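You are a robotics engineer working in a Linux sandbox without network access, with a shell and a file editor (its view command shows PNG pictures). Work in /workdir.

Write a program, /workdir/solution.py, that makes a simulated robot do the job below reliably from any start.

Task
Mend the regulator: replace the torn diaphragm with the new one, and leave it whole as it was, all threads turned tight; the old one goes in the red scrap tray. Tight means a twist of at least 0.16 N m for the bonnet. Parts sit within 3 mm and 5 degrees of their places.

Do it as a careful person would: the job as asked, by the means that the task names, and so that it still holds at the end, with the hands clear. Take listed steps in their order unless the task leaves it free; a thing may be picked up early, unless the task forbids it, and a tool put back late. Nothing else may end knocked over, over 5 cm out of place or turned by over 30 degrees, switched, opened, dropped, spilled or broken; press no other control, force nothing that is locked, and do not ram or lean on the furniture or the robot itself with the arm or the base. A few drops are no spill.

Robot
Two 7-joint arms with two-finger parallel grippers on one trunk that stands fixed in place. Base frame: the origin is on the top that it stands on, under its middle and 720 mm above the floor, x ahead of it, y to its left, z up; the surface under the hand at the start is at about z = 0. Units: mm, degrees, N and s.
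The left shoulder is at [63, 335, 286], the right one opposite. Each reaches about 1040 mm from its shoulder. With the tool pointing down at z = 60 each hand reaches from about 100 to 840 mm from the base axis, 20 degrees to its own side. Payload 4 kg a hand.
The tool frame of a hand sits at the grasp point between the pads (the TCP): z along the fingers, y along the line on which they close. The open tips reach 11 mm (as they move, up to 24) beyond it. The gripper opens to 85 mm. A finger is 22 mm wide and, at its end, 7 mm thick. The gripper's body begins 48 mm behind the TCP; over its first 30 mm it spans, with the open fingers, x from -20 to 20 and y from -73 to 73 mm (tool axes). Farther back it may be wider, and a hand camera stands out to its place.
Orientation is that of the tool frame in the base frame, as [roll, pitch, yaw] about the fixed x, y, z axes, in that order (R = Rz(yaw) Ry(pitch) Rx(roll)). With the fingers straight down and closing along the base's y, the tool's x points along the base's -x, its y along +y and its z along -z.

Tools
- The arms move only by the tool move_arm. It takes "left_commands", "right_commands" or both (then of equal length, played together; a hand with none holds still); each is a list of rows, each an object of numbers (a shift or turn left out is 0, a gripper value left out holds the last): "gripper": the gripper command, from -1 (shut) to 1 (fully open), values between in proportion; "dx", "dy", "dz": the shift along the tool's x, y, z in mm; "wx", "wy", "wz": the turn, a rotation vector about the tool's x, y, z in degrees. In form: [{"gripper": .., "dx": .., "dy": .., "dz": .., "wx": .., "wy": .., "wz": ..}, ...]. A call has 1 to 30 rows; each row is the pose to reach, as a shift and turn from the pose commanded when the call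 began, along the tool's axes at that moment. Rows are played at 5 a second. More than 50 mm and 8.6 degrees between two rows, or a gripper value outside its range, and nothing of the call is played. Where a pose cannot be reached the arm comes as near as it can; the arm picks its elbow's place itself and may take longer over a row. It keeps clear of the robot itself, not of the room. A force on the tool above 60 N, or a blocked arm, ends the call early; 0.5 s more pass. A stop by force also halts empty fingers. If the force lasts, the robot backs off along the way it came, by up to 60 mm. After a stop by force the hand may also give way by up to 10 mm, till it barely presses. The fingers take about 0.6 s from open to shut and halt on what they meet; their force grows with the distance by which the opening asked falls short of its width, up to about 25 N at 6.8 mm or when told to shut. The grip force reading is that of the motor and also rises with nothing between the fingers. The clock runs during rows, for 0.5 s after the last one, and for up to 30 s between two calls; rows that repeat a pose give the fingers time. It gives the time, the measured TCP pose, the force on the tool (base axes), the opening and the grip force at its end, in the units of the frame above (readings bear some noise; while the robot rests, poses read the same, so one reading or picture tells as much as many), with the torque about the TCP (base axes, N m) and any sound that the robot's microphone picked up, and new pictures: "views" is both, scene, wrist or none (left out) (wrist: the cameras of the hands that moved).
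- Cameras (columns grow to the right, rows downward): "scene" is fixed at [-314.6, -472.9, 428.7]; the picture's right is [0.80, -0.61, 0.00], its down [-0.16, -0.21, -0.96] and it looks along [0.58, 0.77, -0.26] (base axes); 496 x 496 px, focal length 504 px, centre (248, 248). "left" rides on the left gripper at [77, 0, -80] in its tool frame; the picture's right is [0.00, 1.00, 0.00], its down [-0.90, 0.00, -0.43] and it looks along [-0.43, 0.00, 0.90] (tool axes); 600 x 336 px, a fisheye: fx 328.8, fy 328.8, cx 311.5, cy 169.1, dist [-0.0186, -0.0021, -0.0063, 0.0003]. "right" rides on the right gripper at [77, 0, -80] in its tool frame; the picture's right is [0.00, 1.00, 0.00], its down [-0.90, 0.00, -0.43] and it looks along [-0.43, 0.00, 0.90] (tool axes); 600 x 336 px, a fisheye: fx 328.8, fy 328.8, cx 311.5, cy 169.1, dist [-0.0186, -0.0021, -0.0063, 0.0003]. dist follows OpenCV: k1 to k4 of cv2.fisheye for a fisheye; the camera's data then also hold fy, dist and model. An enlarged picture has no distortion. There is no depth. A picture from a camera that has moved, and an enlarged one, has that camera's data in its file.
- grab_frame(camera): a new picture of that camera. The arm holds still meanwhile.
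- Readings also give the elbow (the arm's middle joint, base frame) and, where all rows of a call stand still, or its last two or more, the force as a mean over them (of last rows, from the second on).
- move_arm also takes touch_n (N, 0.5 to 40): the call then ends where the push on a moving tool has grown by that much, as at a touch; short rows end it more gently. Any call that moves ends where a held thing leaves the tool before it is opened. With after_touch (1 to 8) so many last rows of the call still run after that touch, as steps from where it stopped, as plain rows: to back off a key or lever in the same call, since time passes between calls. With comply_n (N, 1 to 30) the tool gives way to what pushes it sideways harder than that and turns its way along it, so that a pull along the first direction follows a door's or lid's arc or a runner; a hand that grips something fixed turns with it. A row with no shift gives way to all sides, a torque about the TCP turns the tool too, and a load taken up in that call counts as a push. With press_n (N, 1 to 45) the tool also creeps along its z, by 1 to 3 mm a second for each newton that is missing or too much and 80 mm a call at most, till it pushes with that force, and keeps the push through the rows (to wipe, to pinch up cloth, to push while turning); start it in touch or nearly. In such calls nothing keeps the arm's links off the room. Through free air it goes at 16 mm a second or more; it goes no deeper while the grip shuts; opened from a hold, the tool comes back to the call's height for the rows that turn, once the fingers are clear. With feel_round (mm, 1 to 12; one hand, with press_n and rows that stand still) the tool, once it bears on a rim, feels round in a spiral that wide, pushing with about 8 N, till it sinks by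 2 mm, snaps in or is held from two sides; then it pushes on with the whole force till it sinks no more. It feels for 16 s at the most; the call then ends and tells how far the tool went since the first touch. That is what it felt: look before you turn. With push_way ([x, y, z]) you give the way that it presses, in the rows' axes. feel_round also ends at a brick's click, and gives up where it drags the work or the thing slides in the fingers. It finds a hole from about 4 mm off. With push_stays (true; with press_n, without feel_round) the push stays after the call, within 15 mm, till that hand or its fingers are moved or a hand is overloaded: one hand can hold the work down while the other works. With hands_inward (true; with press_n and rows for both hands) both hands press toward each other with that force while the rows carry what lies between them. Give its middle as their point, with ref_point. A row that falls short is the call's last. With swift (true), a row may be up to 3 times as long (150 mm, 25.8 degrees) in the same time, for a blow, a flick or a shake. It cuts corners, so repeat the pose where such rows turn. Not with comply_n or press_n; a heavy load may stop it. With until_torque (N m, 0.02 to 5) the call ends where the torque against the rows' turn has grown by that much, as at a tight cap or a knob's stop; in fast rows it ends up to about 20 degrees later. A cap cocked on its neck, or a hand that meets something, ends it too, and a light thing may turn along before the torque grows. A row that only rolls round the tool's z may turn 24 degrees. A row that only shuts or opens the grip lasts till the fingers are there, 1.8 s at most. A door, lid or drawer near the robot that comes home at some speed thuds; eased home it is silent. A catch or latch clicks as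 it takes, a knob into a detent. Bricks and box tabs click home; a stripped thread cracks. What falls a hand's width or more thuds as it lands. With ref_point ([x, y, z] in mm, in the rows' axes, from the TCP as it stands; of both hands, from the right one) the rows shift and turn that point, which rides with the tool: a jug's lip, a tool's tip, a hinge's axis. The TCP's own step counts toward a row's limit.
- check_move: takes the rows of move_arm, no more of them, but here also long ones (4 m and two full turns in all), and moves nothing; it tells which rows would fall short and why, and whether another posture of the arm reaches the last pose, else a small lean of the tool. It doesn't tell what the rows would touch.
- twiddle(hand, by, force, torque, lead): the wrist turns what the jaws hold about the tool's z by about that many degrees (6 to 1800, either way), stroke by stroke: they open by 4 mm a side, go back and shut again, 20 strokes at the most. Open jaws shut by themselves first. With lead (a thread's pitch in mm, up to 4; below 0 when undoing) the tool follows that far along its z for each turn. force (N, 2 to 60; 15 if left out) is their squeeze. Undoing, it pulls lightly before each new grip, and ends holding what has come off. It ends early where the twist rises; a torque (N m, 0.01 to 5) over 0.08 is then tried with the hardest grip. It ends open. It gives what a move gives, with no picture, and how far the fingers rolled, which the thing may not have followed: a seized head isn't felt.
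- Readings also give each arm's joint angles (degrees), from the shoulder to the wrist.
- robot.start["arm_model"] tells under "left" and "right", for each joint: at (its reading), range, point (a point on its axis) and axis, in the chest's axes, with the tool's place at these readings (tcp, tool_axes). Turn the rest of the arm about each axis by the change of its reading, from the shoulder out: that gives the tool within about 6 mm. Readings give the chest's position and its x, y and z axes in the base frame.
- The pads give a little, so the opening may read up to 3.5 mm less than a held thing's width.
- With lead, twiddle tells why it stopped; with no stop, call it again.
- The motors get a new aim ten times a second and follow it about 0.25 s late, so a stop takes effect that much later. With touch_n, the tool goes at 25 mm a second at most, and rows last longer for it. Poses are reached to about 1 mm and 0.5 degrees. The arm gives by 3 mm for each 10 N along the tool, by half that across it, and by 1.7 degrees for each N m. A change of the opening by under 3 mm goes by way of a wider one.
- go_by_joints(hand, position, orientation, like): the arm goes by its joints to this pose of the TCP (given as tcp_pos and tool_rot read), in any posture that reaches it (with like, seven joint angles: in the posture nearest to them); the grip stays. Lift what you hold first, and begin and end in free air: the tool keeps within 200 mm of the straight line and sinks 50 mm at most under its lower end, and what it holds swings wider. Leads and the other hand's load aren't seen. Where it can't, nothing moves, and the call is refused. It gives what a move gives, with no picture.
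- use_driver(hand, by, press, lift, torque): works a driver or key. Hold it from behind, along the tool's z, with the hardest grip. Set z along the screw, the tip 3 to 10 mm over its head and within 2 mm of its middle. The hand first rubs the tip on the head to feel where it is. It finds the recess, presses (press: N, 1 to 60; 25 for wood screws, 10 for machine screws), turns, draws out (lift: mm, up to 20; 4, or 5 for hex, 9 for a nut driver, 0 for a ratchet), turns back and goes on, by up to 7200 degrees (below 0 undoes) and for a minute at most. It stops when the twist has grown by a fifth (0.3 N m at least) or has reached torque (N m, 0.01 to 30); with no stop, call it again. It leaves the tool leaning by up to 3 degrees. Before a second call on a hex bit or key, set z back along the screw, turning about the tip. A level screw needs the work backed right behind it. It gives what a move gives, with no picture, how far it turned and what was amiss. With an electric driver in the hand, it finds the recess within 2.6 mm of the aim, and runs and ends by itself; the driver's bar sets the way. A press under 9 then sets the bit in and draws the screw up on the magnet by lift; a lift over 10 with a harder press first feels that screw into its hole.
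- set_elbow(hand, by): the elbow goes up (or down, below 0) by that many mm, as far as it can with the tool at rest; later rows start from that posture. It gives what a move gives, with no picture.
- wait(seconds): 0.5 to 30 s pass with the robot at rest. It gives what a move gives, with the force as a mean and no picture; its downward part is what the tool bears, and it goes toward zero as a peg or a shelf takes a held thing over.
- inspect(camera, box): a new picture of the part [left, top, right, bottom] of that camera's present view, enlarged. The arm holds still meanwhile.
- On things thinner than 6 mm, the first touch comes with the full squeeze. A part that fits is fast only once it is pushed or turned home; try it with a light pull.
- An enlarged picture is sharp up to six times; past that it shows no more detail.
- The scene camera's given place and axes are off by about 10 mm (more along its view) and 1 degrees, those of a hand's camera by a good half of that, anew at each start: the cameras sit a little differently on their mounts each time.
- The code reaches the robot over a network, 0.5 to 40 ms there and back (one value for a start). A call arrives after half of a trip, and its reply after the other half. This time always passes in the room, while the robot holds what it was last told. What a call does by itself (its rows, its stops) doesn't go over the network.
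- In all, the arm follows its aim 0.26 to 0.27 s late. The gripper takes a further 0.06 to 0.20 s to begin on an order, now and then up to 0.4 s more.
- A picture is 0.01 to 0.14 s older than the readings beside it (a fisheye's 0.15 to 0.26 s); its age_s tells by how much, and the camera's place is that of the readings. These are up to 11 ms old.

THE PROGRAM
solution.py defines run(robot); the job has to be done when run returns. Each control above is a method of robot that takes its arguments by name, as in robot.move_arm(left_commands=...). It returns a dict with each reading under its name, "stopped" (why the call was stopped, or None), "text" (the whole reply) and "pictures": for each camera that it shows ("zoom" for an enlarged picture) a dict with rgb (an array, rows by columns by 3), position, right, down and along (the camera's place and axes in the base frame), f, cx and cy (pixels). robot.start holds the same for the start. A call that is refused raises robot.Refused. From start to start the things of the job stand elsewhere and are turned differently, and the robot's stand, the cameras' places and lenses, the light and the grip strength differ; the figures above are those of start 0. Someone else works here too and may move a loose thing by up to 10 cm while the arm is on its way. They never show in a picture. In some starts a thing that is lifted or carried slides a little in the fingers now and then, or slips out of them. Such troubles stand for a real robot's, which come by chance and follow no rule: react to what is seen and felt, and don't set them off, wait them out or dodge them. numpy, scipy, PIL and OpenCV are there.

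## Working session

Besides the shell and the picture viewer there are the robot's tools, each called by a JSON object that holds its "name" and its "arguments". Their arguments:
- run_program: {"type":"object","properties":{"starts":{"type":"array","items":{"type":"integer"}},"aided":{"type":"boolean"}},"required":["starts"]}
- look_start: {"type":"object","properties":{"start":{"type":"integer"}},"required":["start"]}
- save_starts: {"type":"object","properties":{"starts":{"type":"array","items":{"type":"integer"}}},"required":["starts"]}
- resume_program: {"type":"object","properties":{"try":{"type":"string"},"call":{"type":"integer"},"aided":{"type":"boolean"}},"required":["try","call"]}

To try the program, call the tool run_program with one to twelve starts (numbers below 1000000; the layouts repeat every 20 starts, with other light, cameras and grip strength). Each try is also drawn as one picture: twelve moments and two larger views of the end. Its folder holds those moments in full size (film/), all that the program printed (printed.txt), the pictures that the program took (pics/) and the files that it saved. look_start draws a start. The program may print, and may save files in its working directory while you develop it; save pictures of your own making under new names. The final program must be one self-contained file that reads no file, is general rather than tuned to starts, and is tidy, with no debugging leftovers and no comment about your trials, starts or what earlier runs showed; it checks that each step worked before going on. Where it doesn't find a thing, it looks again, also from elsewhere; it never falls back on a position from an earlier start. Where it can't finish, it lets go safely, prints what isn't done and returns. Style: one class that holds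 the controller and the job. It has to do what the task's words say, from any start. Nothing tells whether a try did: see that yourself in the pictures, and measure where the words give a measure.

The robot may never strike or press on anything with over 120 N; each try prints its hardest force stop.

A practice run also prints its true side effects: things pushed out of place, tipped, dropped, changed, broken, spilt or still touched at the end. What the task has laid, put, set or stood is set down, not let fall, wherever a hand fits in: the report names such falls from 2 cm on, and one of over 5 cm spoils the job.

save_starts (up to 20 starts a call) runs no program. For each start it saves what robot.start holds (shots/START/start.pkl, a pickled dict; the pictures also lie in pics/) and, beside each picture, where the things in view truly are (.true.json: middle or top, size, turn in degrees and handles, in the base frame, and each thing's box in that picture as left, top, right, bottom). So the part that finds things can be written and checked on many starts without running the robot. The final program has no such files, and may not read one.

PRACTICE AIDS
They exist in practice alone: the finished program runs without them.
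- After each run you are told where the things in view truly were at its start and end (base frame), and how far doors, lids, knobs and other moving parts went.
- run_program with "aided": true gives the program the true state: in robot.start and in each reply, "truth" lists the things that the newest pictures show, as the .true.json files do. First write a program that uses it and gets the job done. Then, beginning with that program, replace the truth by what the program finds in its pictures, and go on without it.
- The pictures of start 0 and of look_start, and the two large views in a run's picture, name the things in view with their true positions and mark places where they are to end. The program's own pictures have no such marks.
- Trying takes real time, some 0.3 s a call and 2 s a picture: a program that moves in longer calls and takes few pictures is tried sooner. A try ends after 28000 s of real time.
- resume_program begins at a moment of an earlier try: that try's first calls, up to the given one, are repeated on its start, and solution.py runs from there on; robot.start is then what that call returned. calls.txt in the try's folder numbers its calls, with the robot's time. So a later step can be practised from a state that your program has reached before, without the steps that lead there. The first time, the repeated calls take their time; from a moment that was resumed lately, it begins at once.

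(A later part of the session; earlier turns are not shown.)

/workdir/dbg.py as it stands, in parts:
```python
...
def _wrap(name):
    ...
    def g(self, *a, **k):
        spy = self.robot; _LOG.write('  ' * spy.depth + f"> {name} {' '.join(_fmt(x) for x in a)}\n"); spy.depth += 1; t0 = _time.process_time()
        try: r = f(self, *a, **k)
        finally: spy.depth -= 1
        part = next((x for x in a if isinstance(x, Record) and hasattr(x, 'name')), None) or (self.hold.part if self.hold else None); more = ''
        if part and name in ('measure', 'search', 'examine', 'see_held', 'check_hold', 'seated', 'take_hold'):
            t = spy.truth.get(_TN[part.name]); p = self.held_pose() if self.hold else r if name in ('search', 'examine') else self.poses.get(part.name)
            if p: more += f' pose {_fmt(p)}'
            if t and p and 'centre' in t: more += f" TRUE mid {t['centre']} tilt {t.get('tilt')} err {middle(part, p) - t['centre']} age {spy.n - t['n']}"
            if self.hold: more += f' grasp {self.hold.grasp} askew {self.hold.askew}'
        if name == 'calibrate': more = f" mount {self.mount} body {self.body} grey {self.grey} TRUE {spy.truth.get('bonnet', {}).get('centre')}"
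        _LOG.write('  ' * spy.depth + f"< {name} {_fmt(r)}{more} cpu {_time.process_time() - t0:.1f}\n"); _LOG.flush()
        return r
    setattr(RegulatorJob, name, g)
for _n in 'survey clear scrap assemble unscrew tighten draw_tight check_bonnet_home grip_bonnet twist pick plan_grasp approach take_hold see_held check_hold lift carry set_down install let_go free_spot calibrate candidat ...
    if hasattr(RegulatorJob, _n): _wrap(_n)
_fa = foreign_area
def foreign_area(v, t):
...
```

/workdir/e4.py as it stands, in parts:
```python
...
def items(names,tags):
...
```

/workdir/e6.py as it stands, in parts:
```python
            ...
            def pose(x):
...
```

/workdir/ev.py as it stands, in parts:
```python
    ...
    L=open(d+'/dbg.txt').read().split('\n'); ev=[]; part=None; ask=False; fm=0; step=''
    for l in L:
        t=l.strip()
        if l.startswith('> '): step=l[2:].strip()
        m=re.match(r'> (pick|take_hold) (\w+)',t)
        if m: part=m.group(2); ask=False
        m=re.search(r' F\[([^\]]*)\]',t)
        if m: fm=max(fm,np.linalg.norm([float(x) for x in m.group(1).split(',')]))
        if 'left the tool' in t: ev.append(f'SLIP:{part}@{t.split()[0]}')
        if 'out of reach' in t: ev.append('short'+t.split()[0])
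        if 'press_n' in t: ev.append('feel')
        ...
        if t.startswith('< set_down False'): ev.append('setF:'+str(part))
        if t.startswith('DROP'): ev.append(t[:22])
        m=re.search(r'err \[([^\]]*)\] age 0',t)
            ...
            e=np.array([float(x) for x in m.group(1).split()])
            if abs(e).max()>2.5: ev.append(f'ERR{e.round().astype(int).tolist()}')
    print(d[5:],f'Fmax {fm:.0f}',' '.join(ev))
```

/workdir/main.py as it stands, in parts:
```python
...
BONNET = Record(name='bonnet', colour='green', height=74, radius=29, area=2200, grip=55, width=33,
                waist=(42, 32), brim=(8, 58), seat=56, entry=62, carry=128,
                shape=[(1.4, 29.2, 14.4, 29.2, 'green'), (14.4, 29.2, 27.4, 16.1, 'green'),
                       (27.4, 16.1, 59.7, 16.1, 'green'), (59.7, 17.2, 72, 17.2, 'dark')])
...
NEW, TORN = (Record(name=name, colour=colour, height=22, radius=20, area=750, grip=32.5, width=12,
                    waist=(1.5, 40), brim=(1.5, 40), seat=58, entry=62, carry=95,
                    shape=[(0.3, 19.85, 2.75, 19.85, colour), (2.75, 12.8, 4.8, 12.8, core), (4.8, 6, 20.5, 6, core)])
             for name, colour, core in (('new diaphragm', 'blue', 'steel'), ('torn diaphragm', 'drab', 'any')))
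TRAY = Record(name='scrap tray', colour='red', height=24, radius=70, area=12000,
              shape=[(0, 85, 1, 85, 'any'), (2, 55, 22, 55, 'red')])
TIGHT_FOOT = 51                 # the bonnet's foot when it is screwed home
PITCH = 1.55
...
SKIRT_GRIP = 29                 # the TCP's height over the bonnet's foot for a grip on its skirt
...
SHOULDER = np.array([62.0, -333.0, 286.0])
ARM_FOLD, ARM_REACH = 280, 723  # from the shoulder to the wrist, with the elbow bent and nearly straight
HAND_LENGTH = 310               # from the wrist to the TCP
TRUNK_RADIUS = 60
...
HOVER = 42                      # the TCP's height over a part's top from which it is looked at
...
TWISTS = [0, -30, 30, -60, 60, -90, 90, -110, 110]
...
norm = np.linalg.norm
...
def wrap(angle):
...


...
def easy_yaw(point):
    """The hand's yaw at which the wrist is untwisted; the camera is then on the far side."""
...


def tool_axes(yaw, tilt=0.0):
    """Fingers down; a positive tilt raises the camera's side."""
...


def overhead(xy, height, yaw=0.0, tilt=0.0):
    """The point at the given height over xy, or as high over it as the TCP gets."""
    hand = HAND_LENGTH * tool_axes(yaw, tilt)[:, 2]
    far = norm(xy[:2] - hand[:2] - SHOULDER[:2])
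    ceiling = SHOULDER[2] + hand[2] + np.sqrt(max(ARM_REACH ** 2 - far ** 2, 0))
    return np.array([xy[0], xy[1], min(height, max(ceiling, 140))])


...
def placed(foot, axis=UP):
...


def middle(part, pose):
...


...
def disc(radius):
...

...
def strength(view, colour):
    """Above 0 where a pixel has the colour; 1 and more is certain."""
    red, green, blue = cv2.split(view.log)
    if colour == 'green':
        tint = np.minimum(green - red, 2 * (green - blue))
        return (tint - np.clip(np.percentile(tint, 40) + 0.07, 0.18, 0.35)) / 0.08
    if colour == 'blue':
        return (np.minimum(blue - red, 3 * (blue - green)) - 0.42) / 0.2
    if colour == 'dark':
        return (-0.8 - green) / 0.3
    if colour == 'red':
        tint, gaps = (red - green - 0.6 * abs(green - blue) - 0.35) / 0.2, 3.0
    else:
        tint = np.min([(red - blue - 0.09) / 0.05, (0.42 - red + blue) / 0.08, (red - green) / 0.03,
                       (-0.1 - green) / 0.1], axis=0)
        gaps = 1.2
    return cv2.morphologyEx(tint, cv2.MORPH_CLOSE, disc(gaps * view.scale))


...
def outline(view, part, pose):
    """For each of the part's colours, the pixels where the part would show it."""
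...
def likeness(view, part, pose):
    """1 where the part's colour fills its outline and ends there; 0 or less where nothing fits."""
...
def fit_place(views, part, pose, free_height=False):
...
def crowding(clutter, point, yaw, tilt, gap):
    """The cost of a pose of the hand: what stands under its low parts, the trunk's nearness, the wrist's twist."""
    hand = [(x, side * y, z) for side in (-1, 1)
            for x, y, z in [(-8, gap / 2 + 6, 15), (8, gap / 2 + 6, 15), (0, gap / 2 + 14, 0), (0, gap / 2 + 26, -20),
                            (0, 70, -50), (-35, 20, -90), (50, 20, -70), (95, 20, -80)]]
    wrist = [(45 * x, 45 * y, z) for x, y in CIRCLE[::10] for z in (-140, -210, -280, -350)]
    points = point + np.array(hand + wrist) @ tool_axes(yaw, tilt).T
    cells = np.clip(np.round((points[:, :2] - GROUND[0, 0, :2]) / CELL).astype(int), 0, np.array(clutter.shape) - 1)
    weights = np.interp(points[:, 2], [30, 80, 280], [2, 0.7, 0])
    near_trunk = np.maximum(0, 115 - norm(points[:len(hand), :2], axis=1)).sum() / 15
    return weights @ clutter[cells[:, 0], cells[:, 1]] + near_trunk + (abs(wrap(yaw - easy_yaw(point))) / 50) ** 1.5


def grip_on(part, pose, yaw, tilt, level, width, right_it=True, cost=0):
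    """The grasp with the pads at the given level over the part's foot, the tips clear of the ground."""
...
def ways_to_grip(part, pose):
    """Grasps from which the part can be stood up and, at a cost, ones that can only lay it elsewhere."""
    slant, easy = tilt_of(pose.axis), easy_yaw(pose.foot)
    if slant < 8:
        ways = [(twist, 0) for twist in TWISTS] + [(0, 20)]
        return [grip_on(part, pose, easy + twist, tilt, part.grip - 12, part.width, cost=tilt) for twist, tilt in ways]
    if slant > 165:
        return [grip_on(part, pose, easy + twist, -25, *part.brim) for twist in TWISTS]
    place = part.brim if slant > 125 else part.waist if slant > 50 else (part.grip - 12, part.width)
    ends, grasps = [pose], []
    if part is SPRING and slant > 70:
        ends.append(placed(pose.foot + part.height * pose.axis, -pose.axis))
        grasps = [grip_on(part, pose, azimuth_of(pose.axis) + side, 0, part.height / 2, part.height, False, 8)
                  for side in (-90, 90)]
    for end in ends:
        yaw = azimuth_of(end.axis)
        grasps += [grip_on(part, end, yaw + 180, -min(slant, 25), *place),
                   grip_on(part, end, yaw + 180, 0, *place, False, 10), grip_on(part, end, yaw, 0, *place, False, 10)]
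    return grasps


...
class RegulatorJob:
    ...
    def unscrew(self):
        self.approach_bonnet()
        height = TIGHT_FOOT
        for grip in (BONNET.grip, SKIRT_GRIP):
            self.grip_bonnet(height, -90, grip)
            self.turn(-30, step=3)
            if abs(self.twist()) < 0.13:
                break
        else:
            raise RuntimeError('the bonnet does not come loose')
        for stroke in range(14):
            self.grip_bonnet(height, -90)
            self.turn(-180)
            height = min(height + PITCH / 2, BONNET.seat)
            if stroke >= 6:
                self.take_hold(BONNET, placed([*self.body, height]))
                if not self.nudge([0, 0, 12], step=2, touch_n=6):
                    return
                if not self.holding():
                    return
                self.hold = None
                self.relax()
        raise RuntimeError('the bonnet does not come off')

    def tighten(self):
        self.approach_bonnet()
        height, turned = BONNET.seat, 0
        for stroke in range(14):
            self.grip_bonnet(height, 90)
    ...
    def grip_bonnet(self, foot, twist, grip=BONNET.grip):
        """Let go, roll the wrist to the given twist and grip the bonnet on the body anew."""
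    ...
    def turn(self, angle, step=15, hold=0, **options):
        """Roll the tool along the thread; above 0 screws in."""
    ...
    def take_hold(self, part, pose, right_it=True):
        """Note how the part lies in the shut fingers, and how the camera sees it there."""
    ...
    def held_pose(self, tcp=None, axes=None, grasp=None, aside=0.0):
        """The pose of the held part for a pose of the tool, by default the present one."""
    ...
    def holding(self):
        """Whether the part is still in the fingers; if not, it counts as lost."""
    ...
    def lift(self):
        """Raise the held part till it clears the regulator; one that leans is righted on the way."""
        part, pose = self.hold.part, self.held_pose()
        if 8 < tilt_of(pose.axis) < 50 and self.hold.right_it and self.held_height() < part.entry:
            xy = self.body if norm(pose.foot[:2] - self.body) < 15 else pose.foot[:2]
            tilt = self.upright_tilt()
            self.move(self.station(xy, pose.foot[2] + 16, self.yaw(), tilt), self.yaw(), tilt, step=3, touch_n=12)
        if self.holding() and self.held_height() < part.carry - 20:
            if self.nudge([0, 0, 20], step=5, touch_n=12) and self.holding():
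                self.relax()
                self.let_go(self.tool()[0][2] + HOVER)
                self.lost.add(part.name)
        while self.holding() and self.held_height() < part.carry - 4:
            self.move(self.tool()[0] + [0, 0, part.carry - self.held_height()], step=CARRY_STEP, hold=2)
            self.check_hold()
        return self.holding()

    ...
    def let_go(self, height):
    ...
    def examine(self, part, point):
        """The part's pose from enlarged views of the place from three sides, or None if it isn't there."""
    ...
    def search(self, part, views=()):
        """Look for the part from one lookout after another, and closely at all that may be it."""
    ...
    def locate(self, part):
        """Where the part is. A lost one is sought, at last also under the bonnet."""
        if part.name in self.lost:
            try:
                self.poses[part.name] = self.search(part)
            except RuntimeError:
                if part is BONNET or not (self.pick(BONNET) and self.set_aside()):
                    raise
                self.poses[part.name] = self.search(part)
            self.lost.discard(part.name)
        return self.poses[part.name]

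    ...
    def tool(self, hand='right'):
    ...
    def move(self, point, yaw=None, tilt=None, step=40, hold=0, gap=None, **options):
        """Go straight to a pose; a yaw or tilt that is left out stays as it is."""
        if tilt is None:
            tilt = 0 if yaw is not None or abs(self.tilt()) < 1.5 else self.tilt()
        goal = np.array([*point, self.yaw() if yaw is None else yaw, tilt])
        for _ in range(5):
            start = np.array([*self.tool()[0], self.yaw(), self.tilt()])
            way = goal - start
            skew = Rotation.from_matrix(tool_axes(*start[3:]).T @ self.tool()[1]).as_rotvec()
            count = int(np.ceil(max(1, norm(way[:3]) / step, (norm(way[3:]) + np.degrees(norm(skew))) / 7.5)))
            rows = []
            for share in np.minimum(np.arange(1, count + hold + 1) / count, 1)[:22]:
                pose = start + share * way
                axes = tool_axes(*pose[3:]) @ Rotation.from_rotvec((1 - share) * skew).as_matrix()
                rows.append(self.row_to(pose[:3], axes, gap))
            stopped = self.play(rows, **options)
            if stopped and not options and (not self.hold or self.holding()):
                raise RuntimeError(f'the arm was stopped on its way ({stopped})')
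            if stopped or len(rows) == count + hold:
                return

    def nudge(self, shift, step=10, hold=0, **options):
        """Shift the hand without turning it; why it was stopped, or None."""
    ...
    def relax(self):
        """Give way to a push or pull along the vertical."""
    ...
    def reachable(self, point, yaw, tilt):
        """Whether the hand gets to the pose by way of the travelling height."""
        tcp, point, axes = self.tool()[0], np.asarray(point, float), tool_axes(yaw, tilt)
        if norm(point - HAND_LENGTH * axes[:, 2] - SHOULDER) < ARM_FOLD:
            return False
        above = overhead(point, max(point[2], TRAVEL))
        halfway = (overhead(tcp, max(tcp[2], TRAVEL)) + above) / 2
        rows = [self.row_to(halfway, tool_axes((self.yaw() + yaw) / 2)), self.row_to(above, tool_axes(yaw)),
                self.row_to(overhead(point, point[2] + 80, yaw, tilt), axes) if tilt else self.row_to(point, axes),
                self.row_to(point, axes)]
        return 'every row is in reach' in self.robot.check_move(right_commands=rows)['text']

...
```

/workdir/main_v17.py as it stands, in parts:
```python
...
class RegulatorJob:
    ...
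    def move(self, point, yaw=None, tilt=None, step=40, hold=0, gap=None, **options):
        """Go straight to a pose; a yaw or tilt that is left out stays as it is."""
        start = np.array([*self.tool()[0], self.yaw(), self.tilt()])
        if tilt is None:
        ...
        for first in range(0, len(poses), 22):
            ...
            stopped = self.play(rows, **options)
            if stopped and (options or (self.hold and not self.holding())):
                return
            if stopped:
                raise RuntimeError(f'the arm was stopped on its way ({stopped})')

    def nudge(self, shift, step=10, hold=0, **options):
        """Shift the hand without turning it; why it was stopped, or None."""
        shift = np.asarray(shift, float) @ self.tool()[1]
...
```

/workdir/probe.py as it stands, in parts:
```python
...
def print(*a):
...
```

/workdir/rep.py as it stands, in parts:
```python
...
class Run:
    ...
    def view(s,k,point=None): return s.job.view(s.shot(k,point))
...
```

View /workdir/t.png

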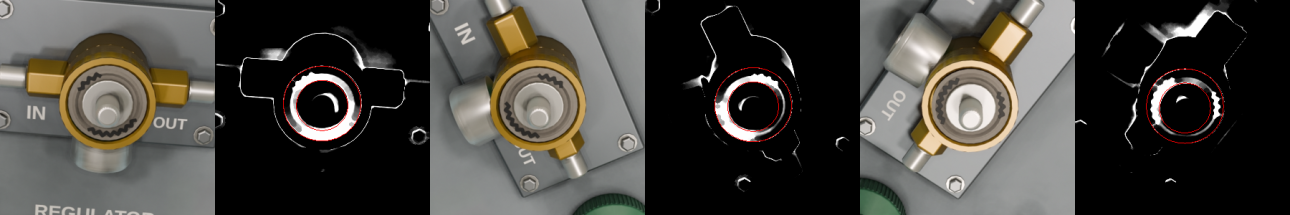

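```bash
cd /workdir && cat > g1.py <<'E'
from rep import *; import main, data, os
def variant(lim):
    def strength(view, colour, orig=ORIG):
        if colour!='drab': return orig(view,colour)
        red,green,blue=cv2.split(view.log)
        tint=np.min([(red-blue-0.09)/0.05,(0.42-red+blue)/0.08,(red-green)/0.03,(lim-green)/0.1],axis=0)
        return cv2.morphologyEx(tint,cv2.MORPH_CLOSE,disc(1.2*view.scale))
    return strength
ORIG=main.strength
for d in sorted(glob.glob('runs/02[03]_start*')+glob.glob('runs/018_start*')):
    r=Run(d[5:]); ks=[i for i,l in enumerate(r.log) if '> measure torn' in l]
    if not ks: continue
    k=int(re.search(r'pic(\d+)',r.log[ks[0]+1])[1]); pose=placed([*r.job.body,58]); pt=middle(TORN,pose)
    out=[]
    for lim in (-0.1,0.15,0.3,0.45,9):
        main.strength=variant(lim); v=r.view(k,pt); p=fit_place([v],TORN,pose); out.append(f'{likeness(v,TORN,p):.2f}/{norm(p.foot-pose.foot):.1f}')
    m=outline(v,TORN,pose)['drab']>0; L=v.log[m]; q=np.percentile(np.c_[L[:,0]-L[:,2],L[:,0]-L[:,1],L[:,1]],[50,90],axis=0).round(2)
    w=r.view(3); red,green,blue=cv2.split(w.log); paper=(red-blue>0.09)&(red-blue<0.42)&(red>green)&(w.free>0); paper[:,:]&=True
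    print(d[5:],r.job.grey.round(),q[0],q[1,2],out,'beige',paper.sum(),np.percentile(green[paper],[10,50]).round(2))
E
python g1.py
```

```text
018_start10 [127. 130. 134.] [ 0.22  0.11 -0.36] -0.0 ['0.79/0.4', '0.96/0.4', '0.96/0.4', '0.96/0.4', '0.96/0.4'] beige 25480 [-0.74 -0.11]
018_start12 [144. 146. 142.] [ 0.19  0.09 -0.23] 0.05 ['0.69/0.1', '0.96/0.2', '0.96/0.2', '0.96/0.2', '0.96/0.2'] beige 26040 [-0.68 -0.05]
018_start6 [151. 152. 148.] [ 0.2   0.09 -0.3 ] 0.03 ['0.75/0.3', '0.96/0.2', '0.96/0.2', '0.96/0.2', '0.96/0.2'] beige 24598 [-0.68 -0.03]
018_start8 [125. 125. 123.] [ 0.21  0.1  -0.53] -0.14 ['0.98/0.6', '0.98/0.6', '0.98/0.6', '0.98/0.6', '0.98/0.6'] beige 26091 [-0.73 -0.01]
020_start17 [138. 141. 142.] [ 0.19  0.1  -0.32] -0.02 ['0.79/0.4', '0.95/0.3', '0.95/0.3', '0.95/0.3', '0.95/0.3'] beige 26122 [-0.42  0.03]
020_start20 [127. 137. 137.] [ 0.2   0.09 -0.36] -0.01 ['0.77/0.6', '0.96/0.5', '0.96/0.5', '0.96/0.5', '0.96/0.5'] beige 27508 [-0.54  0.02]
020_start23 [140. 150. 155.] [ 0.21  0.1  -0.34] 0.04 ['0.75/0.5', '0.96/0.5', '0.96/0.5', '0.96/0.5', '0.96/0.5'] beige 29393 [-0.49  0.07]
020_start26 [118. 130. 140.] [ 0.17  0.09 -0.38] -0.03 ['0.83/0.2', '0.96/0.2', '0.96/0.2', '0.96/0.2', '0.96/0.2'] beige 30656 [-0.28  0.14]
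020_start28 [138. 128. 113.] [ 0.25  0.12 -0.4 ] -0.12 ['0.96/0.3', '0.96/0.3', '0.91/0.3', '0.68/0.2', '0.68/0.2'] beige 24914 [-0.78 -0.1 ]
020_start29 [129. 141. 153.] [ 0.19  0.1  -0.49] -0.07 ['0.89/0.2', '0.95/0.2', '0.95/0.2', '0.95/0.2', '0.95/0.2'] beige 46187 [-0.45  0.14]
020_start30 [124. 129. 125.] [ 0.22  0.1  -0.28] 0.03 ['0.77/0.0', '0.97/0.2', '0.97/0.1', '0.97/0.1', '0.97/0.1'] beige 24605 [-0.69 -0.04]
020_start32 [140. 153. 164.] [ 0.16  0.08 -0.43] -0.1 ['0.92/0.2', '0.96/0.2', '0.96/0.2', '0.96/0.2', '0.96/0.2'] beige 28782 [-0.27  0.13]
020_start34 [126. 130. 132.] [ 0.2   0.09 -0.32] 0.01 ['0.77/0.6', '0.96/0.6', '0.96/0.6', '0.96/0.6', '0.96/0.6'] beige 26747 [-0.47  0.03]
020_start36 [130. 130. 128.] [ 0.2   0.1  -0.36] -0.02 ['0.80/0.4', '0.96/0.5', '0.96/0.5', '0.96/0.5', '0.96/0.5'] beige 25511 [-0.64  0.02]
020_start38 [131. 144. 150.] [ 0.19  0.09 -0.41] -0.09 ['0.89/0.6', '0.95/0.5', '0.95/0.5', '0.95/0.5', '0.95/0.5'] beige 25846 [-0.31  0.05]
020_start39 [109. 110. 111.] [ 0.23  0.11 -0.12] 0.11 ['0.59/0.9', '0.96/0.6', '0.96/0.6', '0.92/0.7', '0.62/1.1'] beige 38720 [-0.64  0.18]
023_start39 [109. 111. 111.] [ 0.22  0.11 -0.11] 0.18 ['0.60/0.2', '0.91/0.2', '0.96/0.2', '0.96/0.1', '0.96/0.1'] beige 39071 [-0.63  0.18]
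023_start41 [143. 146. 148.] [ 0.17  0.09 -0.4 ] -0.1 ['0.96/0.5', '0.96/0.5', '0.96/0.5', '0.96/0.5', '0.96/0.5'] beige 23099 [-0.6  -0.04]
023_start42 [122. 121. 114.] [ 0.25  0.12 -0.37] -0.02 ['0.87/0.3', '0.97/0.3', '0.97/0.3', '0.91/0.3', '0.68/0.3'] beige 61471 [-0.47  0.14]
023_start44 [136. 144. 152.] [ 0.17  0.09 -0.34] -0.07 ['0.93/0.4', '0.97/0.2', '0.82/0.2', '0.48/0.4', '0.48/0.4'] beige 26074 [-0.21  0.14]
023_start47 [137. 138. 139.] [ 0.21  0.1  -0.46] -0.11 ['0.96/0.4', '0.97/0.4', '0.97/0.4', '0.97/0.4', '0.97/0.4'] beige 26709 [-0.67 -0.03]
023_start51 [138. 139. 136.] [ 0.19  0.08 -0.36] -0.06 ['0.89/0.5', '0.96/0.5', '0.96/0.5', '0.96/0.5', '0.96/0.5'] beige 20716 [-0.6  -0.02]
023_start53 [133. 134. 133.] [ 0.18  0.08 -0.24] 0.04 ['0.74/0.2', '0.96/0.2', '0.96/0.2', '0.96/0.2', '0.96/0.2'] beige 22162 [-0.54  0.  ]
```

```bash
cd /workdir && python - <<'E'
s=open('main.py').read()
def rep(a,b,n=1):
    global s
    assert s.count(a)==n,(a,s.count(a))
    s=s.replace(a,b)
rep("(-0.1 - green) / 0.1]","(0.2 - green) / 0.1]")
rep('''ARM_FOLD, ARM_REACH = 280, 723  # from the shoulder to the wrist, with the elbow bent and nearly straight
''','''ARM_FOLD, ARM_REACH = 240, 723  # from the shoulder to the wrist, with the elbow folded and nearly straight
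''')
rep('''    return weights @ clutter[cells[:, 0], cells[:, 1]] + near_trunk + (abs(wrap(yaw - easy_yaw(point))) / 50) ** 1.5
''','''    folding = max(0, ARM_FOLD + 60 - fold(point, yaw, tilt)) / 5
    twisting = (abs(wrap(yaw - easy_yaw(point))) / 50) ** 1.5
    return weights @ clutter[cells[:, 0], cells[:, 1]] + near_trunk + folding + twisting
''')
rep('''"""The cost of a pose of the hand: what stands under its low parts, the trunk's nearness, the wrist's twist."""''','''"""The cost of a pose of the hand: what stands under its low parts, and how cramped the arm is."""''')
rep('''def overhead(xy''','''def fold(point, yaw, tilt):
    """The wrist's distance from the shoulder."""
    return norm(point - HAND_LENGTH * tool_axes(yaw, tilt)[:, 2] - SHOULDER)


def overhead(xy''')
rep("        if norm(point - HAND_LENGTH * axes[:, 2] - SHOULDER) < ARM_FOLD:\n","        if fold(point, yaw, tilt) < ARM_FOLD:\n")
rep('''        ways = [(twist, 0) for twist in TWISTS] + [(0, 20)]
        return [grip_on(part, pose, easy + twist, tilt, part.grip - 12, part.width, cost=tilt) for twist, tilt in ways]
''','''        return [grip_on(part, pose, easy + twist, tilt, part.grip - 12, part.width, cost=abs(tilt))
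                for twist, tilt in [(twist, 0) for twist in TWISTS] + [(0, 20), (0, -20)]]
''')

# unscrew / spin_off
rep('''        height = TIGHT_FOOT
        for grip in (BONNET.grip, SKIRT_GRIP):
            self.grip_bonnet(height, -90, grip)
''','''        for grip in (BONNET.grip, SKIRT_GRIP):
            self.grip_bonnet(TIGHT_FOOT, -90, grip)
''')
rep('''            raise RuntimeError('the bonnet does not come loose')
        for stroke in range(14):
            self.grip_bonnet(height, -90)
            self.turn(-180)
            height = min(height + PITCH / 2, BONNET.seat)
            if stroke >= 6:
                self.take_hold(BONNET, placed([*self.body, height]))
                if not self.nudge([0, 0, 12], step=2, touch_n=6):
                    return
                if not self.holding():
                    return
                self.hold = None
                self.relax()
''','''            raise RuntimeError('the bonnet does not come loose')
        self.spin_off(TIGHT_FOOT)

    def spin_off(self, height):
        """Turn the bonnet out, stroke by stroke, till a light pull lifts it."""
        for _ in range(14):
            self.hold = None
            self.grip_bonnet(height, -90)
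            self.turn(-180)
            height += PITCH / 2
            if height >= BONNET.seat:
                height = BONNET.seat
                self.take_hold(BONNET, placed([*self.body, height]))
                if not self.nudge([0, 0, 12], step=2, touch_n=6) or not self.holding():
                    return
                self.relax()
''')
rep('''                self.relax()
                self.let_go(self.tool()[0][2] + HOVER)
                self.lost.add(part.name)
''','''                self.relax()
                if part is BONNET and norm(self.held_pose().foot - [*self.body, part.seat]) < 6:
                    self.spin_off(part.seat)
                else:
                    self.let_go(self.tool()[0][2] + HOVER)
                    self.lost.add(part.name)
''')
rep('''        """Raise the held part till it clears the regulator; one that leans is righted on the way."""
        part, pose''','''        """Raise the held part clear of the regulator: one that leans is righted, a caught bonnet unscrewed."""
        part, pose''')

# move: a slip is no fault of the way
rep('''            if stopped and not options and (not self.hold or self.holding()):
                raise RuntimeError(f'the arm was stopped on its way ({stopped})')
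            if stopped or len(rows) == count + hold:
                return
''','''            if stopped and (options or (self.hold and not self.holding())):
                return
            if stopped and 'left the tool' not in stopped:
                raise RuntimeError(f'the arm was stopped on its way ({stopped})')
            if not stopped and len(rows) == count + hold:
                return
''')

# locate: first look where it was lost
rep('''        """Where the part is. A lost one is sought, at last also under the bonnet."""
        if part.name in self.lost:
            try:
                self.poses[part.name] = self.search(part)
''','''        """Where the part is. A lost one is sought where it was, then all over, at last under the bonnet."""
        if part.name in self.lost:
            xy = middle(part, self.poses[part.name])[:2]
            below = middle(part, placed([*xy, part.seat if norm(xy - self.body) < 25 else 0]))
            pose = self.examine(part, below)
            try:
                self.poses[part.name] = pose if pose and norm(middle(part, pose) - below) < 15 else self.search(part)
''')
open('main.py','w').write(s)

d=open('dbg.py').read()
d=d.replace("_fa = foreign_area","""_lk = likeness; _LAST = [0]
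def likeness(v, part, pose):
    _LAST[0] = _lk(v, part, pose); return _LAST[0]
_fa = foreign_area""")
d=d.replace("        if name == 'calibrate':","        if name in ('measure', 'see_held', 'look_into_tray') and not (name == 'see_held' and part is TORN): more += f' LK {(part or TRAY).name.split()[0]} {_LAST[0]:.2f}'\n        if name == 'calibrate':")
d=d.replace("unscrew tighten","unscrew spin_off locate tighten")
open('dbg.py','w').write(d)
e=open('ev.py').read()
e=e.replace("    print(d[5:]","""    lk={}
    for l in L:
        m=re.search(r'< (measure|see_held|look_into_tray) (\\S+).* LK (\\w+) ([\\d.-]+)',l)
        if m and m[2]!='None': k=m[3][:2]+('h' if m[1]=='see_held' else ''); lk[k]=min(lk.get(k,1),float(m[4]))
        if m and m[2]=='None' and m[1]=='see_held' and float(m[4])<0.55: ev.append(f'unseen:{m[3]}{m[4]}')
    ev.append('| '+' '.join(f'{k}{v}' for k,v in lk.items() if v<0.78))
    print(d[5:]""").replace("if 'out of reach' in t:","if 'right hand out of reach' in t:").replace("        if t.startswith('DROP')","        if t.startswith('> spin_off 56'): ev.append('respin')\n        if t.startswith('DROP')")
e=e.replace("abs(e).max()>2.5","abs(e).max()>4.5")
open('ev.py','w').write(e)
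E
python -c "import main"; cat main.py dbg.py drop2.py > solution.py
```

```text
(no output)
```

{"name": "run_program", "arguments": {"starts": [39,47,53,55,56,58,60,63], "aided": true}}

```text
start 39: the program ran to its end; ended at 659 s after 520 calls; force stops 0; side effects: none; picture: runs/024_start39/film.png
truly, at the start (base frame, mm): diaphragm middle [335.0, 110.0, 11.0], turned -96.0 degrees; bonnet middle [245.0, 65.0, 88.0], turned -90.0 degrees; red scrap tray top [270.0, 230.0, 4.0], turned -90.0 degrees; gas meter middle [610.0, 585.0, 220.0], turned 0.0 degrees; dust cap middle [675.0, 600.0, 355.0], turned 0.0 degrees; regulator leaflet middle [536.0, 72.0, 133.0], turned -93.0 degrees; pulse sensor middle [180.0, -230.0, 28.0], turned -90.0 degrees; scrap tray middle [270.0, 230.0, 12.0], turned -90.0 degrees
truly, at the end (base frame, mm): diaphragm middle [245.0, 66.0, 69.0], turned -89.0 degrees; bonnet middle [245.0, 65.0, 88.0], turned -150.0 degrees; torn diaphragm middle [271.0, 233.0, 15.0], turned -112.0 degrees; red scrap tray top [270.0, 230.0, 4.0], turned -90.0 degrees; scrap tray middle [270.0, 230.0, 12.0], turned -90.0 degrees; regulator leaflet middle [536.0, 72.0, 133.0], turned -93.0 degrees; pulse sensor middle [180.0, -230.0, 28.0], turned -90.0 degrees; dust cap middle [675.0, 600.0, 355.0], turned 0.0 degrees; gas meter middle [610.0, 585.0, 220.0], turned 0.0 degrees
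DROP ('bonnet', 0) h45 -> ([245.0, 65.0, 93.0], 0)
DROP ('torn diaphragm', 0) h21 -> ([245.0, 65.0, 69.0], 0)
DROP ('spring', 1) h23 -> ([361.0, 31.0, 20.0], 0)
DROP ('bonnet', 1) h48 -> ([276.0, -59.0, 37.0], 0)
The bonnet was tightened with 0.28 N m.
The regulator is mended.
calls 520 pics 88 clock 659.5

start 47: the program ran to its end; ended at 646 s after 508 calls; force stops 0; side effects: none; picture: runs/024_start47/film.png
truly, at the start (base frame, mm): diaphragm middle [233.0, -138.0, 11.0], turned -175.0 degrees; bonnet middle [295.0, 65.0, 88.0], turned -90.0 degrees; red scrap tray top [320.0, 230.0, 4.0], turned -90.0 degrees; scrap tray middle [320.0, 230.0, 12.0], turned -90.0 degrees; regulator leaflet middle [611.0, 29.0, 133.0], turned -93.0 degrees; pulse sensor middle [230.0, -230.0, 28.0], turned -90.0 degrees; dust cap middle [595.0, 600.0, 355.0], turned 0.0 degrees; yellow hose plug middle [144.0, 432.0, 8.0], turned -90.0 degrees
truly, at the end (base frame, mm): diaphragm middle [295.0, 65.0, 69.0], turned -165.0 degrees; bonnet middle [295.0, 65.0, 88.0], turned 54.0 degrees; torn diaphragm middle [321.0, 231.0, 15.0], turned -83.0 degrees; red scrap tray top [321.0, 231.0, 4.0], turned -90.0 degrees; scrap tray middle [321.0, 231.0, 12.0], turned -90.0 degrees; dust cap middle [595.0, 600.0, 355.0], turned 0.0 degrees; regulator leaflet middle [611.0, 29.0, 133.0], turned -93.0 degrees; pulse sensor middle [230.0, -230.0, 28.0], turned -90.0 degrees
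DROP ('spring', 0) h33 -> ([295.0, 65.0, 83.0], 0)
DROP ('torn diaphragm', 0) h33 -> ([295.0, 65.0, 69.0], 0)
DROP ('spring', 1) h61 -> ([415.0, 65.0, 20.0], 0)
DROP ('bonnet', 1) h20 -> ([179.0, 22.0, 37.0], 0)
The bonnet was tightened with 0.28 N m.
The regulator is mended.
calls 508 pics 87 clock 646.3

start 53: the program ran to its end; ended at 716 s after 554 calls; force stops 0; side effects: none; picture: runs/024_start53/film.png
truly, at the start (base frame, mm): diaphragm middle [395.0, -246.0, 11.0], turned 105.0 degrees; bonnet middle [295.0, 65.0, 88.0], turned -90.0 degrees; red scrap tray top [320.0, 230.0, 4.0], turned -90.0 degrees; regulator leaflet middle [560.0, 133.0, 133.0], turned -79.0 degrees; scrap tray middle [320.0, 230.0, 12.0], turned -90.0 degrees; gas meter middle [660.0, 585.0, 220.0], turned 0.0 degrees; pulse sensor middle [230.0, -230.0, 28.0], turned -90.0 degrees; dust cap middle [725.0, 600.0, 355.0], turned 0.0 degrees; yellow hose plug middle [144.0, 432.0, 8.0], turned -90.0 degrees
truly, at the end (base frame, mm): diaphragm middle [295.0, 65.0, 69.0], turned 150.0 degrees; bonnet middle [295.0, 65.0, 88.0], turned -128.0 degrees; torn diaphragm middle [320.0, 233.0, 15.0], turned -55.0 degrees; red scrap tray top [320.0, 230.0, 4.0], turned -90.0 degrees; scrap tray middle [320.0, 230.0, 12.0], turned -90.0 degrees; regulator leaflet middle [560.0, 133.0, 133.0], turned -79.0 degrees; dust cap middle [595.0, 600.0, 355.0], turned 0.0 degrees; pulse sensor middle [230.0, -230.0, 28.0], turned -90.0 degrees
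DROP ('bonnet', 0) h19 -> ([295.0, 65.0, 93.0], 0)
DROP ('spring', 0) h36 -> ([294.0, 67.0, 83.0], 0)
DROP ('new diaphragm', 1) h54 -> ([394.0, -246.0, 11.0], 0)
DROP ('bonnet', 1) h40 -> ([177.0, 30.0, 37.0], 0)
The bonnet was tightened with 0.28 N m.
The regulator is mended.
calls 554 pics 88 clock 716.4

start 55: the program ran to its end; ended at 975 s after 735 calls; force stops 0; side effects: none; picture: runs/024_start55/film.png
truly, at the start (base frame, mm): diaphragm middle [98.0, -25.0, 11.0], turned -173.0 degrees; bonnet middle [295.0, 65.0, 88.0], turned -90.0 degrees; red scrap tray top [320.0, 230.0, 4.0], turned -90.0 degrees; dust cap middle [595.0, 600.0, 355.0], turned 0.0 degrees; scrap tray middle [320.0, 230.0, 12.0], turned -90.0 degrees; regulator leaflet middle [599.0, 45.0, 133.0], turned -90.0 degrees; pulse sensor middle [230.0, -230.0, 28.0], turned -90.0 degrees
truly, at the end (base frame, mm): diaphragm middle [295.0, 64.0, 69.0], turned -139.0 degrees; bonnet middle [295.0, 65.0, 88.0], turned -159.0 degrees; torn diaphragm middle [321.0, 232.0, 15.0], turned -83.0 degrees; red scrap tray top [320.0, 230.0, 4.0], turned -90.0 degrees; scrap tray middle [320.0, 230.0, 12.0], turned -90.0 degrees; dust cap middle [595.0, 600.0, 355.0], turned 0.0 degrees; regulator leaflet middle [603.0, 45.0, 133.0], turned -89.0 degrees; pulse sensor middle [230.0, -230.0, 28.0], turned -90.0 degrees
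DROP ('bonnet', 0) h48 -> ([295.0, 65.0, 93.0], 0)
DROP ('torn diaphragm', 0) h16 -> ([295.0, 65.0, 69.0], 0)
DROP ('spring', 1) h21 -> ([405.0, 15.0, 20.0], 180)
DROP ('bonnet', 1) h13 -> ([184.0, 14.0, 37.0], 0)
The bonnet was tightened with 0.52 N m.
The regulator is mended.
calls 735 pics 139 clock 974.5

start 56: the program ran to its end; ended at 708 s after 533 calls; force stops 0; side effects: none; picture: runs/024_start56/film.png
truly, at the start (base frame, mm): diaphragm middle [291.0, -139.0, 11.0], turned -115.0 degrees; bonnet middle [295.0, 65.0, 88.0], turned -90.0 degrees; red scrap tray top [320.0, 230.0, 4.0], turned -90.0 degrees; regulator leaflet middle [542.0, 57.0, 133.0], turned -85.0 degrees; scrap tray middle [320.0, 230.0, 12.0], turned -90.0 degrees; dust cap middle [595.0, 600.0, 355.0], turned 0.0 degrees; pulse sensor middle [230.0, -230.0, 28.0], turned -90.0 degrees
truly, at the end (base frame, mm): diaphragm middle [295.0, 65.0, 69.0], turned -94.0 degrees; bonnet middle [295.0, 65.0, 88.0], turned -149.0 degrees; torn diaphragm middle [322.0, 231.0, 15.0], turned -84.0 degrees; red scrap tray top [320.0, 230.0, 4.0], turned -90.0 degrees; regulator leaflet middle [542.0, 57.0, 133.0], turned -85.0 degrees; scrap tray middle [320.0, 230.0, 12.0], turned -90.0 degrees; dust cap middle [595.0, 600.0, 355.0], turned 0.0 degrees; pulse sensor middle [230.0, -230.0, 28.0], turned -90.0 degrees
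DROP ('bonnet', 0) h20 -> ([295.0, 65.0, 93.0], 0)
DROP ('torn diaphragm', 0) h8 -> ([296.0, 65.0, 69.0], 0)
DROP ('new diaphragm', 1) h44 -> ([293.0, -138.0, 11.0], 0)
DROP ('bonnet', 1) h70 -> ([309.0, -56.0, 37.0], 0)
The bonnet was tightened with 0.28 N m.
The regulator is mended.
calls 533 pics 89 clock 708.5

start 58: the program ran to its end; ended at 685 s after 515 calls; force stops 0; side effects: none; picture: runs/024_start58/film.png
truly, at the start (base frame, mm): diaphragm middle [301.0, 75.0, 11.0], turned 74.0 degrees; bonnet middle [295.0, 165.0, 88.0], turned -90.0 degrees; red scrap tray top [320.0, 330.0, 4.0], turned -90.0 degrees; dust cap middle [595.0, 700.0, 355.0], turned 0.0 degrees; regulator leaflet middle [550.0, 202.0, 133.0], turned -97.0 degrees; pulse sensor middle [230.0, -130.0, 28.0], turned -90.0 degrees; gas meter middle [660.0, 685.0, 220.0], turned 0.0 degrees; dust cap middle [725.0, 700.0, 355.0], turned 0.0 degrees; scrap tray middle [320.0, 330.0, 12.0], turned -90.0 degrees; yellow hose plug middle [144.0, 532.0, 8.0], turned -90.0 degrees
truly, at the end (base frame, mm): bonnet middle [295.0, 165.0, 88.0], turned -157.0 degrees; torn diaphragm middle [319.0, 332.0, 15.0], turned -56.0 degrees; red scrap tray top [320.0, 330.0, 4.0], turned -90.0 degrees; regulator leaflet middle [550.0, 202.0, 133.0], turned -97.0 degrees; scrap tray middle [320.0, 330.0, 12.0], turned -90.0 degrees; dust cap middle [595.0, 700.0, 355.0], turned 0.0 degrees; pulse sensor middle [230.0, -130.0, 28.0], turned -90.0 degrees
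DROP ('bonnet', 0) h13 -> ([295.0, 165.0, 93.0], 0)
DROP ('new diaphragm', 1) h65 -> ([302.0, 69.0, 11.0], 0)
DROP ('spring', 1) h19 -> ([136.0, 166.0, 20.0], 0)
DROP ('bonnet', 1) h41 -> ([203.0, 69.0, 37.0], 0)
The bonnet was tightened with 0.29 N m.
The regulator is mended.
calls 515 pics 89 clock 684.8

start 60: the program ran to its end; ended at 712 s after 562 calls; force stops 0; side effects: none; picture: runs/024_start60/film.png
truly, at the start (base frame, mm): diaphragm middle [77.0, 70.0, 11.0], turned -137.0 degrees; bonnet middle [295.0, 65.0, 88.0], turned -90.0 degrees; red scrap tray top [320.0, 230.0, 4.0], turned -90.0 degrees; gas meter middle [660.0, 585.0, 220.0], turned 0.0 degrees; dust cap middle [725.0, 600.0, 355.0], turned 0.0 degrees; regulator leaflet middle [593.0, 140.0, 133.0], turned -92.0 degrees; scrap tray middle [320.0, 230.0, 12.0], turned -90.0 degrees; pulse sensor middle [230.0, -230.0, 28.0], turned -90.0 degrees; yellow hose plug middle [144.0, 432.0, 8.0], turned -90.0 degrees; yellow hose plug middle [144.0, 488.0, 8.0], turned -90.0 degrees; green hose plug middle [144.0, 540.0, 8.0], turned -90.0 degrees
truly, at the end (base frame, mm): diaphragm middle [295.0, 65.0, 69.0], turned -131.0 degrees; bonnet middle [295.0, 65.0, 88.0], turned -129.0 degrees; torn diaphragm middle [321.0, 230.0, 15.0], turned -84.0 degrees; red scrap tray top [320.0, 230.0, 4.0], turned -90.0 degrees; scrap tray middle [320.0, 230.0, 12.0], turned -90.0 degrees; dust cap middle [595.0, 600.0, 355.0], turned 0.0 degrees; regulator leaflet middle [593.0, 140.0, 133.0], turned -92.0 degrees; pulse sensor middle [230.0, -230.0, 28.0], turned -90.0 degrees
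DROP ('bonnet', 0) h30 -> ([295.0, 65.0, 93.0], 0)
DROP ('spring', 0) h36 -> ([296.0, 65.0, 83.0], 0)
DROP ('new diaphragm', 1) h48 -> ([76.0, 70.0, 11.0], 0)
DROP ('bonnet', 1) h11 -> ([416.0, 65.0, 37.0], 0)
The bonnet was tightened with 0.30 N m.
The regulator is mended.
calls 562 pics 88 clock 711.7

start 63: the program ran to its end; ended at 699 s after 559 calls; force stops 0; side effects: none; picture: runs/024_start63/film.png
truly, at the start (base frame, mm): diaphragm middle [224.0, 46.0, 11.0], turned -174.0 degrees; bonnet middle [295.0, 115.0, 88.0], turned -90.0 degrees; red scrap tray top [320.0, 280.0, 4.0], turned -90.0 degrees; dust cap middle [595.0, 650.0, 355.0], turned 0.0 degrees; gas meter middle [660.0, 635.0, 220.0], turned 0.0 degrees; dust cap middle [725.0, 650.0, 355.0], turned 0.0 degrees; regulator leaflet middle [540.0, 197.0, 133.0], turned -94.0 degrees; pulse sensor middle [230.0, -180.0, 28.0], turned -90.0 degrees
truly, at the end (base frame, mm): diaphragm middle [295.0, 115.0, 69.0], turned 152.0 degrees; bonnet middle [295.0, 115.0, 88.0], turned 146.0 degrees; torn diaphragm middle [321.0, 280.0, 15.0], turned -80.0 degrees; red scrap tray top [320.0, 280.0, 4.0], turned -90.0 degrees; regulator leaflet middle [540.0, 197.0, 133.0], turned -94.0 degrees; scrap tray middle [320.0, 280.0, 12.0], turned -90.0 degrees; dust cap middle [595.0, 650.0, 355.0], turned 0.0 degrees; pulse sensor middle [230.0, -180.0, 28.0], turned -90.0 degrees
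DROP ('bonnet', 0) h11 -> ([295.0, 115.0, 93.0], 0)
DROP ('spring', 0) h22 -> ([295.0, 116.0, 83.0], 0)
DROP ('torn diaphragm', 0) h15 -> ([295.0, 115.0, 69.0], 0)
DROP ('bonnet', 1) h59 -> ([328.0, -11.0, 37.0], 0)
The bonnet was tightened with 0.29 N m.
The regulator is mended.
calls 559 pics 93 clock 698.8
```

```bash
cd /workdir && python ev.py 024
```

```text
024_start39 Fmax 5 DROP ('bonnet', 0) h45 setF:bonnet respin DROP ('torn diaphragm' setF:torn DROP ('spring', 1) h23 instF:spring SLIP:spring@#316 DROP ('bonnet', 1) h48 instF:bonnet | 
024_start47 Fmax 6 DROP ('spring', 0) h33 setF:spring DROP ('torn diaphragm' setF:torn DROP ('spring', 1) h61 instF:spring DROP ('bonnet', 1) h20 instF:bonnet | 
024_start53 Fmax 5 DROP ('bonnet', 0) h19 setF:bonnet respin DROP ('spring', 0) h36 setF:spring DROP ('new diaphragm', instF:new DROP ('bonnet', 1) h40 instF:bonnet SLIP:bonnet@#419 | 
024_start55 Fmax 9 DROP ('bonnet', 0) h48 setF:bonnet setF:bonnet setF:bonnet respin SLIP:spring@#244 sound#244 setF:spring search:spring pickF:spring search:spring apprF pickF:spring slide:spring[  0.4  11.7 -164.5] SLIP:spring@#327 sound#327 setF:spring search:spring slide:spring[-0.7 19.8 62.3] ERR[0, 5, 2] ERR[0, -2, 5] DROP ('torn diaphragm' setF:torn slide:new[-0.3 25.8 1.1] instF:new DROP ('spring', 1) h21 instF:spring DROP ('bonnet', 1) h13 instF:bonnet | 
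024_start56 Fmax 6 DROP ('bonnet', 0) h20 setF:bonnet respin DROP ('torn diaphragm' setF:torn DROP ('new diaphragm', instF:new DROP ('bonnet', 1) h70 instF:bonnet | 
024_start58 Fmax 5 DROP ('bonnet', 0) h13 setF:bonnet respin slide:bonnet[-1. 25.4 0.4] DROP ('new diaphragm', instF:new DROP ('spring', 1) h19 instF:spring DROP ('bonnet', 1) h41 instF:bonnet SLIP:bonnet@#399 | 
024_start60 Fmax 7 DROP ('bonnet', 0) h30 setF:bonnet respin DROP ('spring', 0) h36 setF:spring slide:spring[ 3.5 27.8 5.2] DROP ('new diaphragm', instF:new DROP ('bonnet', 1) h11 instF:bonnet | 
024_start63 Fmax 8 DROP ('bonnet', 0) h11 setF:bonnet setF:bonnet slide:bonnet[ 1.1 22.7 -1.7] SLIP:spring@#229 DROP ('spring', 0) h22 setF:spring DROP ('torn diaphragm' setF:torn DROP ('bonnet', 1) h59 instF:bonnet | 
```

```bash
cd /workdir && python show.py 024_start55 | sed -n '/^DROP/,/^> scrap/p' | grep -v "locate\|< candidates" | sed 's/ pose <[^>]*>//; s/^ *//' | cut -c1-210 | head -70
```

```text
DROP ('bonnet', 0) h48 -> ([295.0, 65.0, 93.0], 0)
< carry False
< set_down False
< examine <[295.1  65.3  55.9] tilt 0> TRUE mid [295.0, 65.0, 93.0] tilt 0 err [ 0.1  0.3 -0.1]
> pick bonnet
< plan_grasp <grasp [295.1  65.3 110.9] twist 0 w33 tilt 0 True>
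< plan_grasp <grasp [295.1  65.3 110.9] twist 0 w33 tilt 0 True>
< pick True
< free_spot [[185.  15.] -109.47]
> set_down [185.  15.] 0 -109.47
< lift False
< carry False
< set_down False
< examine <[295.3  65.3  56.2] tilt 0> TRUE mid [295.0, 65.0, 93.0] tilt 0 err [0.3 0.3 0.2]
> pick bonnet
< plan_grasp <grasp [295.3  65.3 111.2] twist 0 w33 tilt 0 True>
< plan_grasp <grasp [295.3  65.5 111.2] twist 0 w33 tilt 0 True>
< pick True
< free_spot [[185.  15.] -109.47]
> set_down [185.  15.] 0 -109.47
< lift False
< carry False
< set_down False
< examine <[295.   65.   55.9] tilt 0> TRUE mid [295.0, 65.0, 93.0] tilt 0 err [ 0.   0.  -0.1]
> pick bonnet
< plan_grasp <grasp [295.   65.  110.9] twist 0 w33 tilt 0 True>
< plan_grasp <grasp [295.4  65.3 110.9] twist 0 w33 tilt 0 True>
< pick True
< free_spot [[185.  15.] -109.47]
> set_down [185.  15.] 0 -109.47
> spin_off 56
< spin_off None
< set_down True
< clear None
> clear spring
> pick spring
< plan_grasp <grasp [295.1  65.3 103. ] twist 0 w20 tilt 0 True>
< plan_grasp <grasp [295.5  66.4 103. ] twist 0 w20 tilt 0 True>
< pick True
< free_spot [[415.  65.] -131.57]
> set_down [415.  65.] 0 -131.57
#244 move n10  t319.2 [413.1, 64.6, 144.4] [-179.8, 0.4, 48.5] F[-0.4, -0.3, -0.3] T-0.02 op0.0 ['heard: thud', 'stopped in row 10 (right hand): the held thing left the tool; the commanded pose is now the measu
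< check_hold False
< carry False
< set_down False
< examine None
> search spring
< examine <[410.8 -19.4  10.5] tilt 85> TRUE mid [391.0, -19.0, 10.0] tilt 90 err [-0.1  0.7  2.1]
< search <[410.8 -19.4  10.5] tilt 85> TRUE mid [391.0, -19.0, 10.0] tilt 90 err [-0.1  0.7  2.1]
> pick spring
< plan_grasp <grasp [400.9 -18.9  29.2] twist -46 w20 tilt -25 True>
< measure None TRUE mid [446.0, -23.0, 10.0] tilt 90 err [-55.1   4.7   2.1] LK spring 0.00
< pick False
< examine None
> search spring
#297 check 'right hand would fall short: row 2, 3, 4 (row 2: joint 6, 7 at its end (1 is at the shoulder); short by 45.0 mm and 72.0 degrees; another posture of the arm reaches the last pose)'
< examine <[426.8 -22.2  12.1] tilt 93> TRUE mid [446.0, -23.0, 10.0] tilt 90 err [0.8 0.1 1.1]
< search <[426.8 -22.2  12.1] tilt 93> TRUE mid [446.0, -23.0, 10.0] tilt 90 err [0.8 0.1 1.1]
> pick spring
< plan_grasp <grasp [457.  -23.2  28.7] twist -40 w20 tilt -25 True>
< approach False
< pick False
> pick spring
< plan_grasp <grasp [446.8 -22.9  24.1] twist 49 w40 tilt 0 False>
< plan_grasp <grasp [446.7 -21.5  23.1] twist 45 w40 tilt 0 False>
< measure 0.20 TRUE mid [446.0, -23.0, 10.0] tilt 90 err [0.7 1.7 1.1] LK spring 0.90
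< take_hold None TRUE mid [447.0, -23.0, 10.0] tilt 90 err [-0.1  1.7  1.1] grasp [   0.4   11.7 -164.5] askew True
< pick True
< free_spot [[295. -55.] -144.97]
> set_down [295. -55.] 0 -144.97
```

```bash
cd /workdir && sed -n '/^DROP/,/^> clear spring/p' runs/024_start55/dbg.txt | grep -A7 "< free_spot" | grep "#" | sed 's/^ *//' | cut -c1-200 | head -14;  grep -B6 "< approach False" runs/024_start55/dbg.txt | sed 's/^ *//' | cut -c1-220
```

```text
#142 move n4 {'touch_n': 12} t199.3 [296.0, 68.6, 116.2] [180.0, -0.5, 59.6] F[0.6, 2.8, 7.5] T0.04 op33.0 ['TOUCH']
#143 move n2  t200.3 [296.1, 68.7, 116.2] [-179.9, -0.3, 59.6] F[0.9, 1.9, 4.5] T0.05 op33.0 
#144 move n2  t201.2 [295.3, 66.6, 112.5] [-179.8, 0.0, 59.4] F[1.6, 0.0, 0.1] T0.03 op33.0 
#171 move n4 {'touch_n': 12} t231.2 [296.7, 68.2, 116.8] [179.8, -0.4, 59.5] F[0.4, 1.8, 8.2] T0.0 op32.9 ['TOUCH']
#172 move n2  t232.1 [296.7, 68.0, 116.8] [179.9, -0.4, 59.5] F[1.7, 1.4, 4.9] T0.01 op32.9 
#173 move n2  t233.1 [295.4, 66.4, 113.5] [179.9, -0.1, 59.5] F[0.4, 0.2, -0.8] T0.01 op32.9 
#201 move n4 {'touch_n': 12} t263.7 [295.2, 65.3, 111.4] [179.9, -0.3, 59.7] F[-0.6, -0.6, 0.0] T0.04 op32.6 ['TOUCH']
#202 move n2  t265.0 [295.2, 65.3, 111.4] [179.8, -0.3, 59.7] F[0.2, 0.5, 0.4] T-0.03 op51.8 
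#466 move n15  t633.5 [294.1, -56.7, 132.6] [-179.9, 0.0, 20.1] F[-0.5, 0.6, -0.3] T-0.02 op11.5 
< plan_grasp <grasp [457.  -23.2  28.7] twist -40 w20 tilt -25 True> cpu 0.0
> approach <grasp [457.  -23.2  28.7] twist -40 w20 tilt -25 True>
#309 move n8  t415.7 [458.4, -24.1, 300.4] [180.0, 0.2, -1.6] F[0.2, -0.8, 0.5] T0.01 op32.6 
#310 move n5  t417.2 [457.2, -23.6, 189.6] [-179.9, -0.2, -2.1] F[0.1, 0.6, 0.0] T-0.01 op32.6 
#311 move n15 {'touch_n': 4} t422.4 [456.4, -22.4, 82.3] [179.8, 22.1, -1.9] F[0.5, 0.2, -0.2] T0.01 op32.6 ['TOUCH']
#312 move n3  t423.6 [457.2, -24.1, 187.9] [-179.8, 22.8, -1.8] F[-0.2, 0.0, 0.0] T0.01 op32.6 
< approach False cpu 0.0
```

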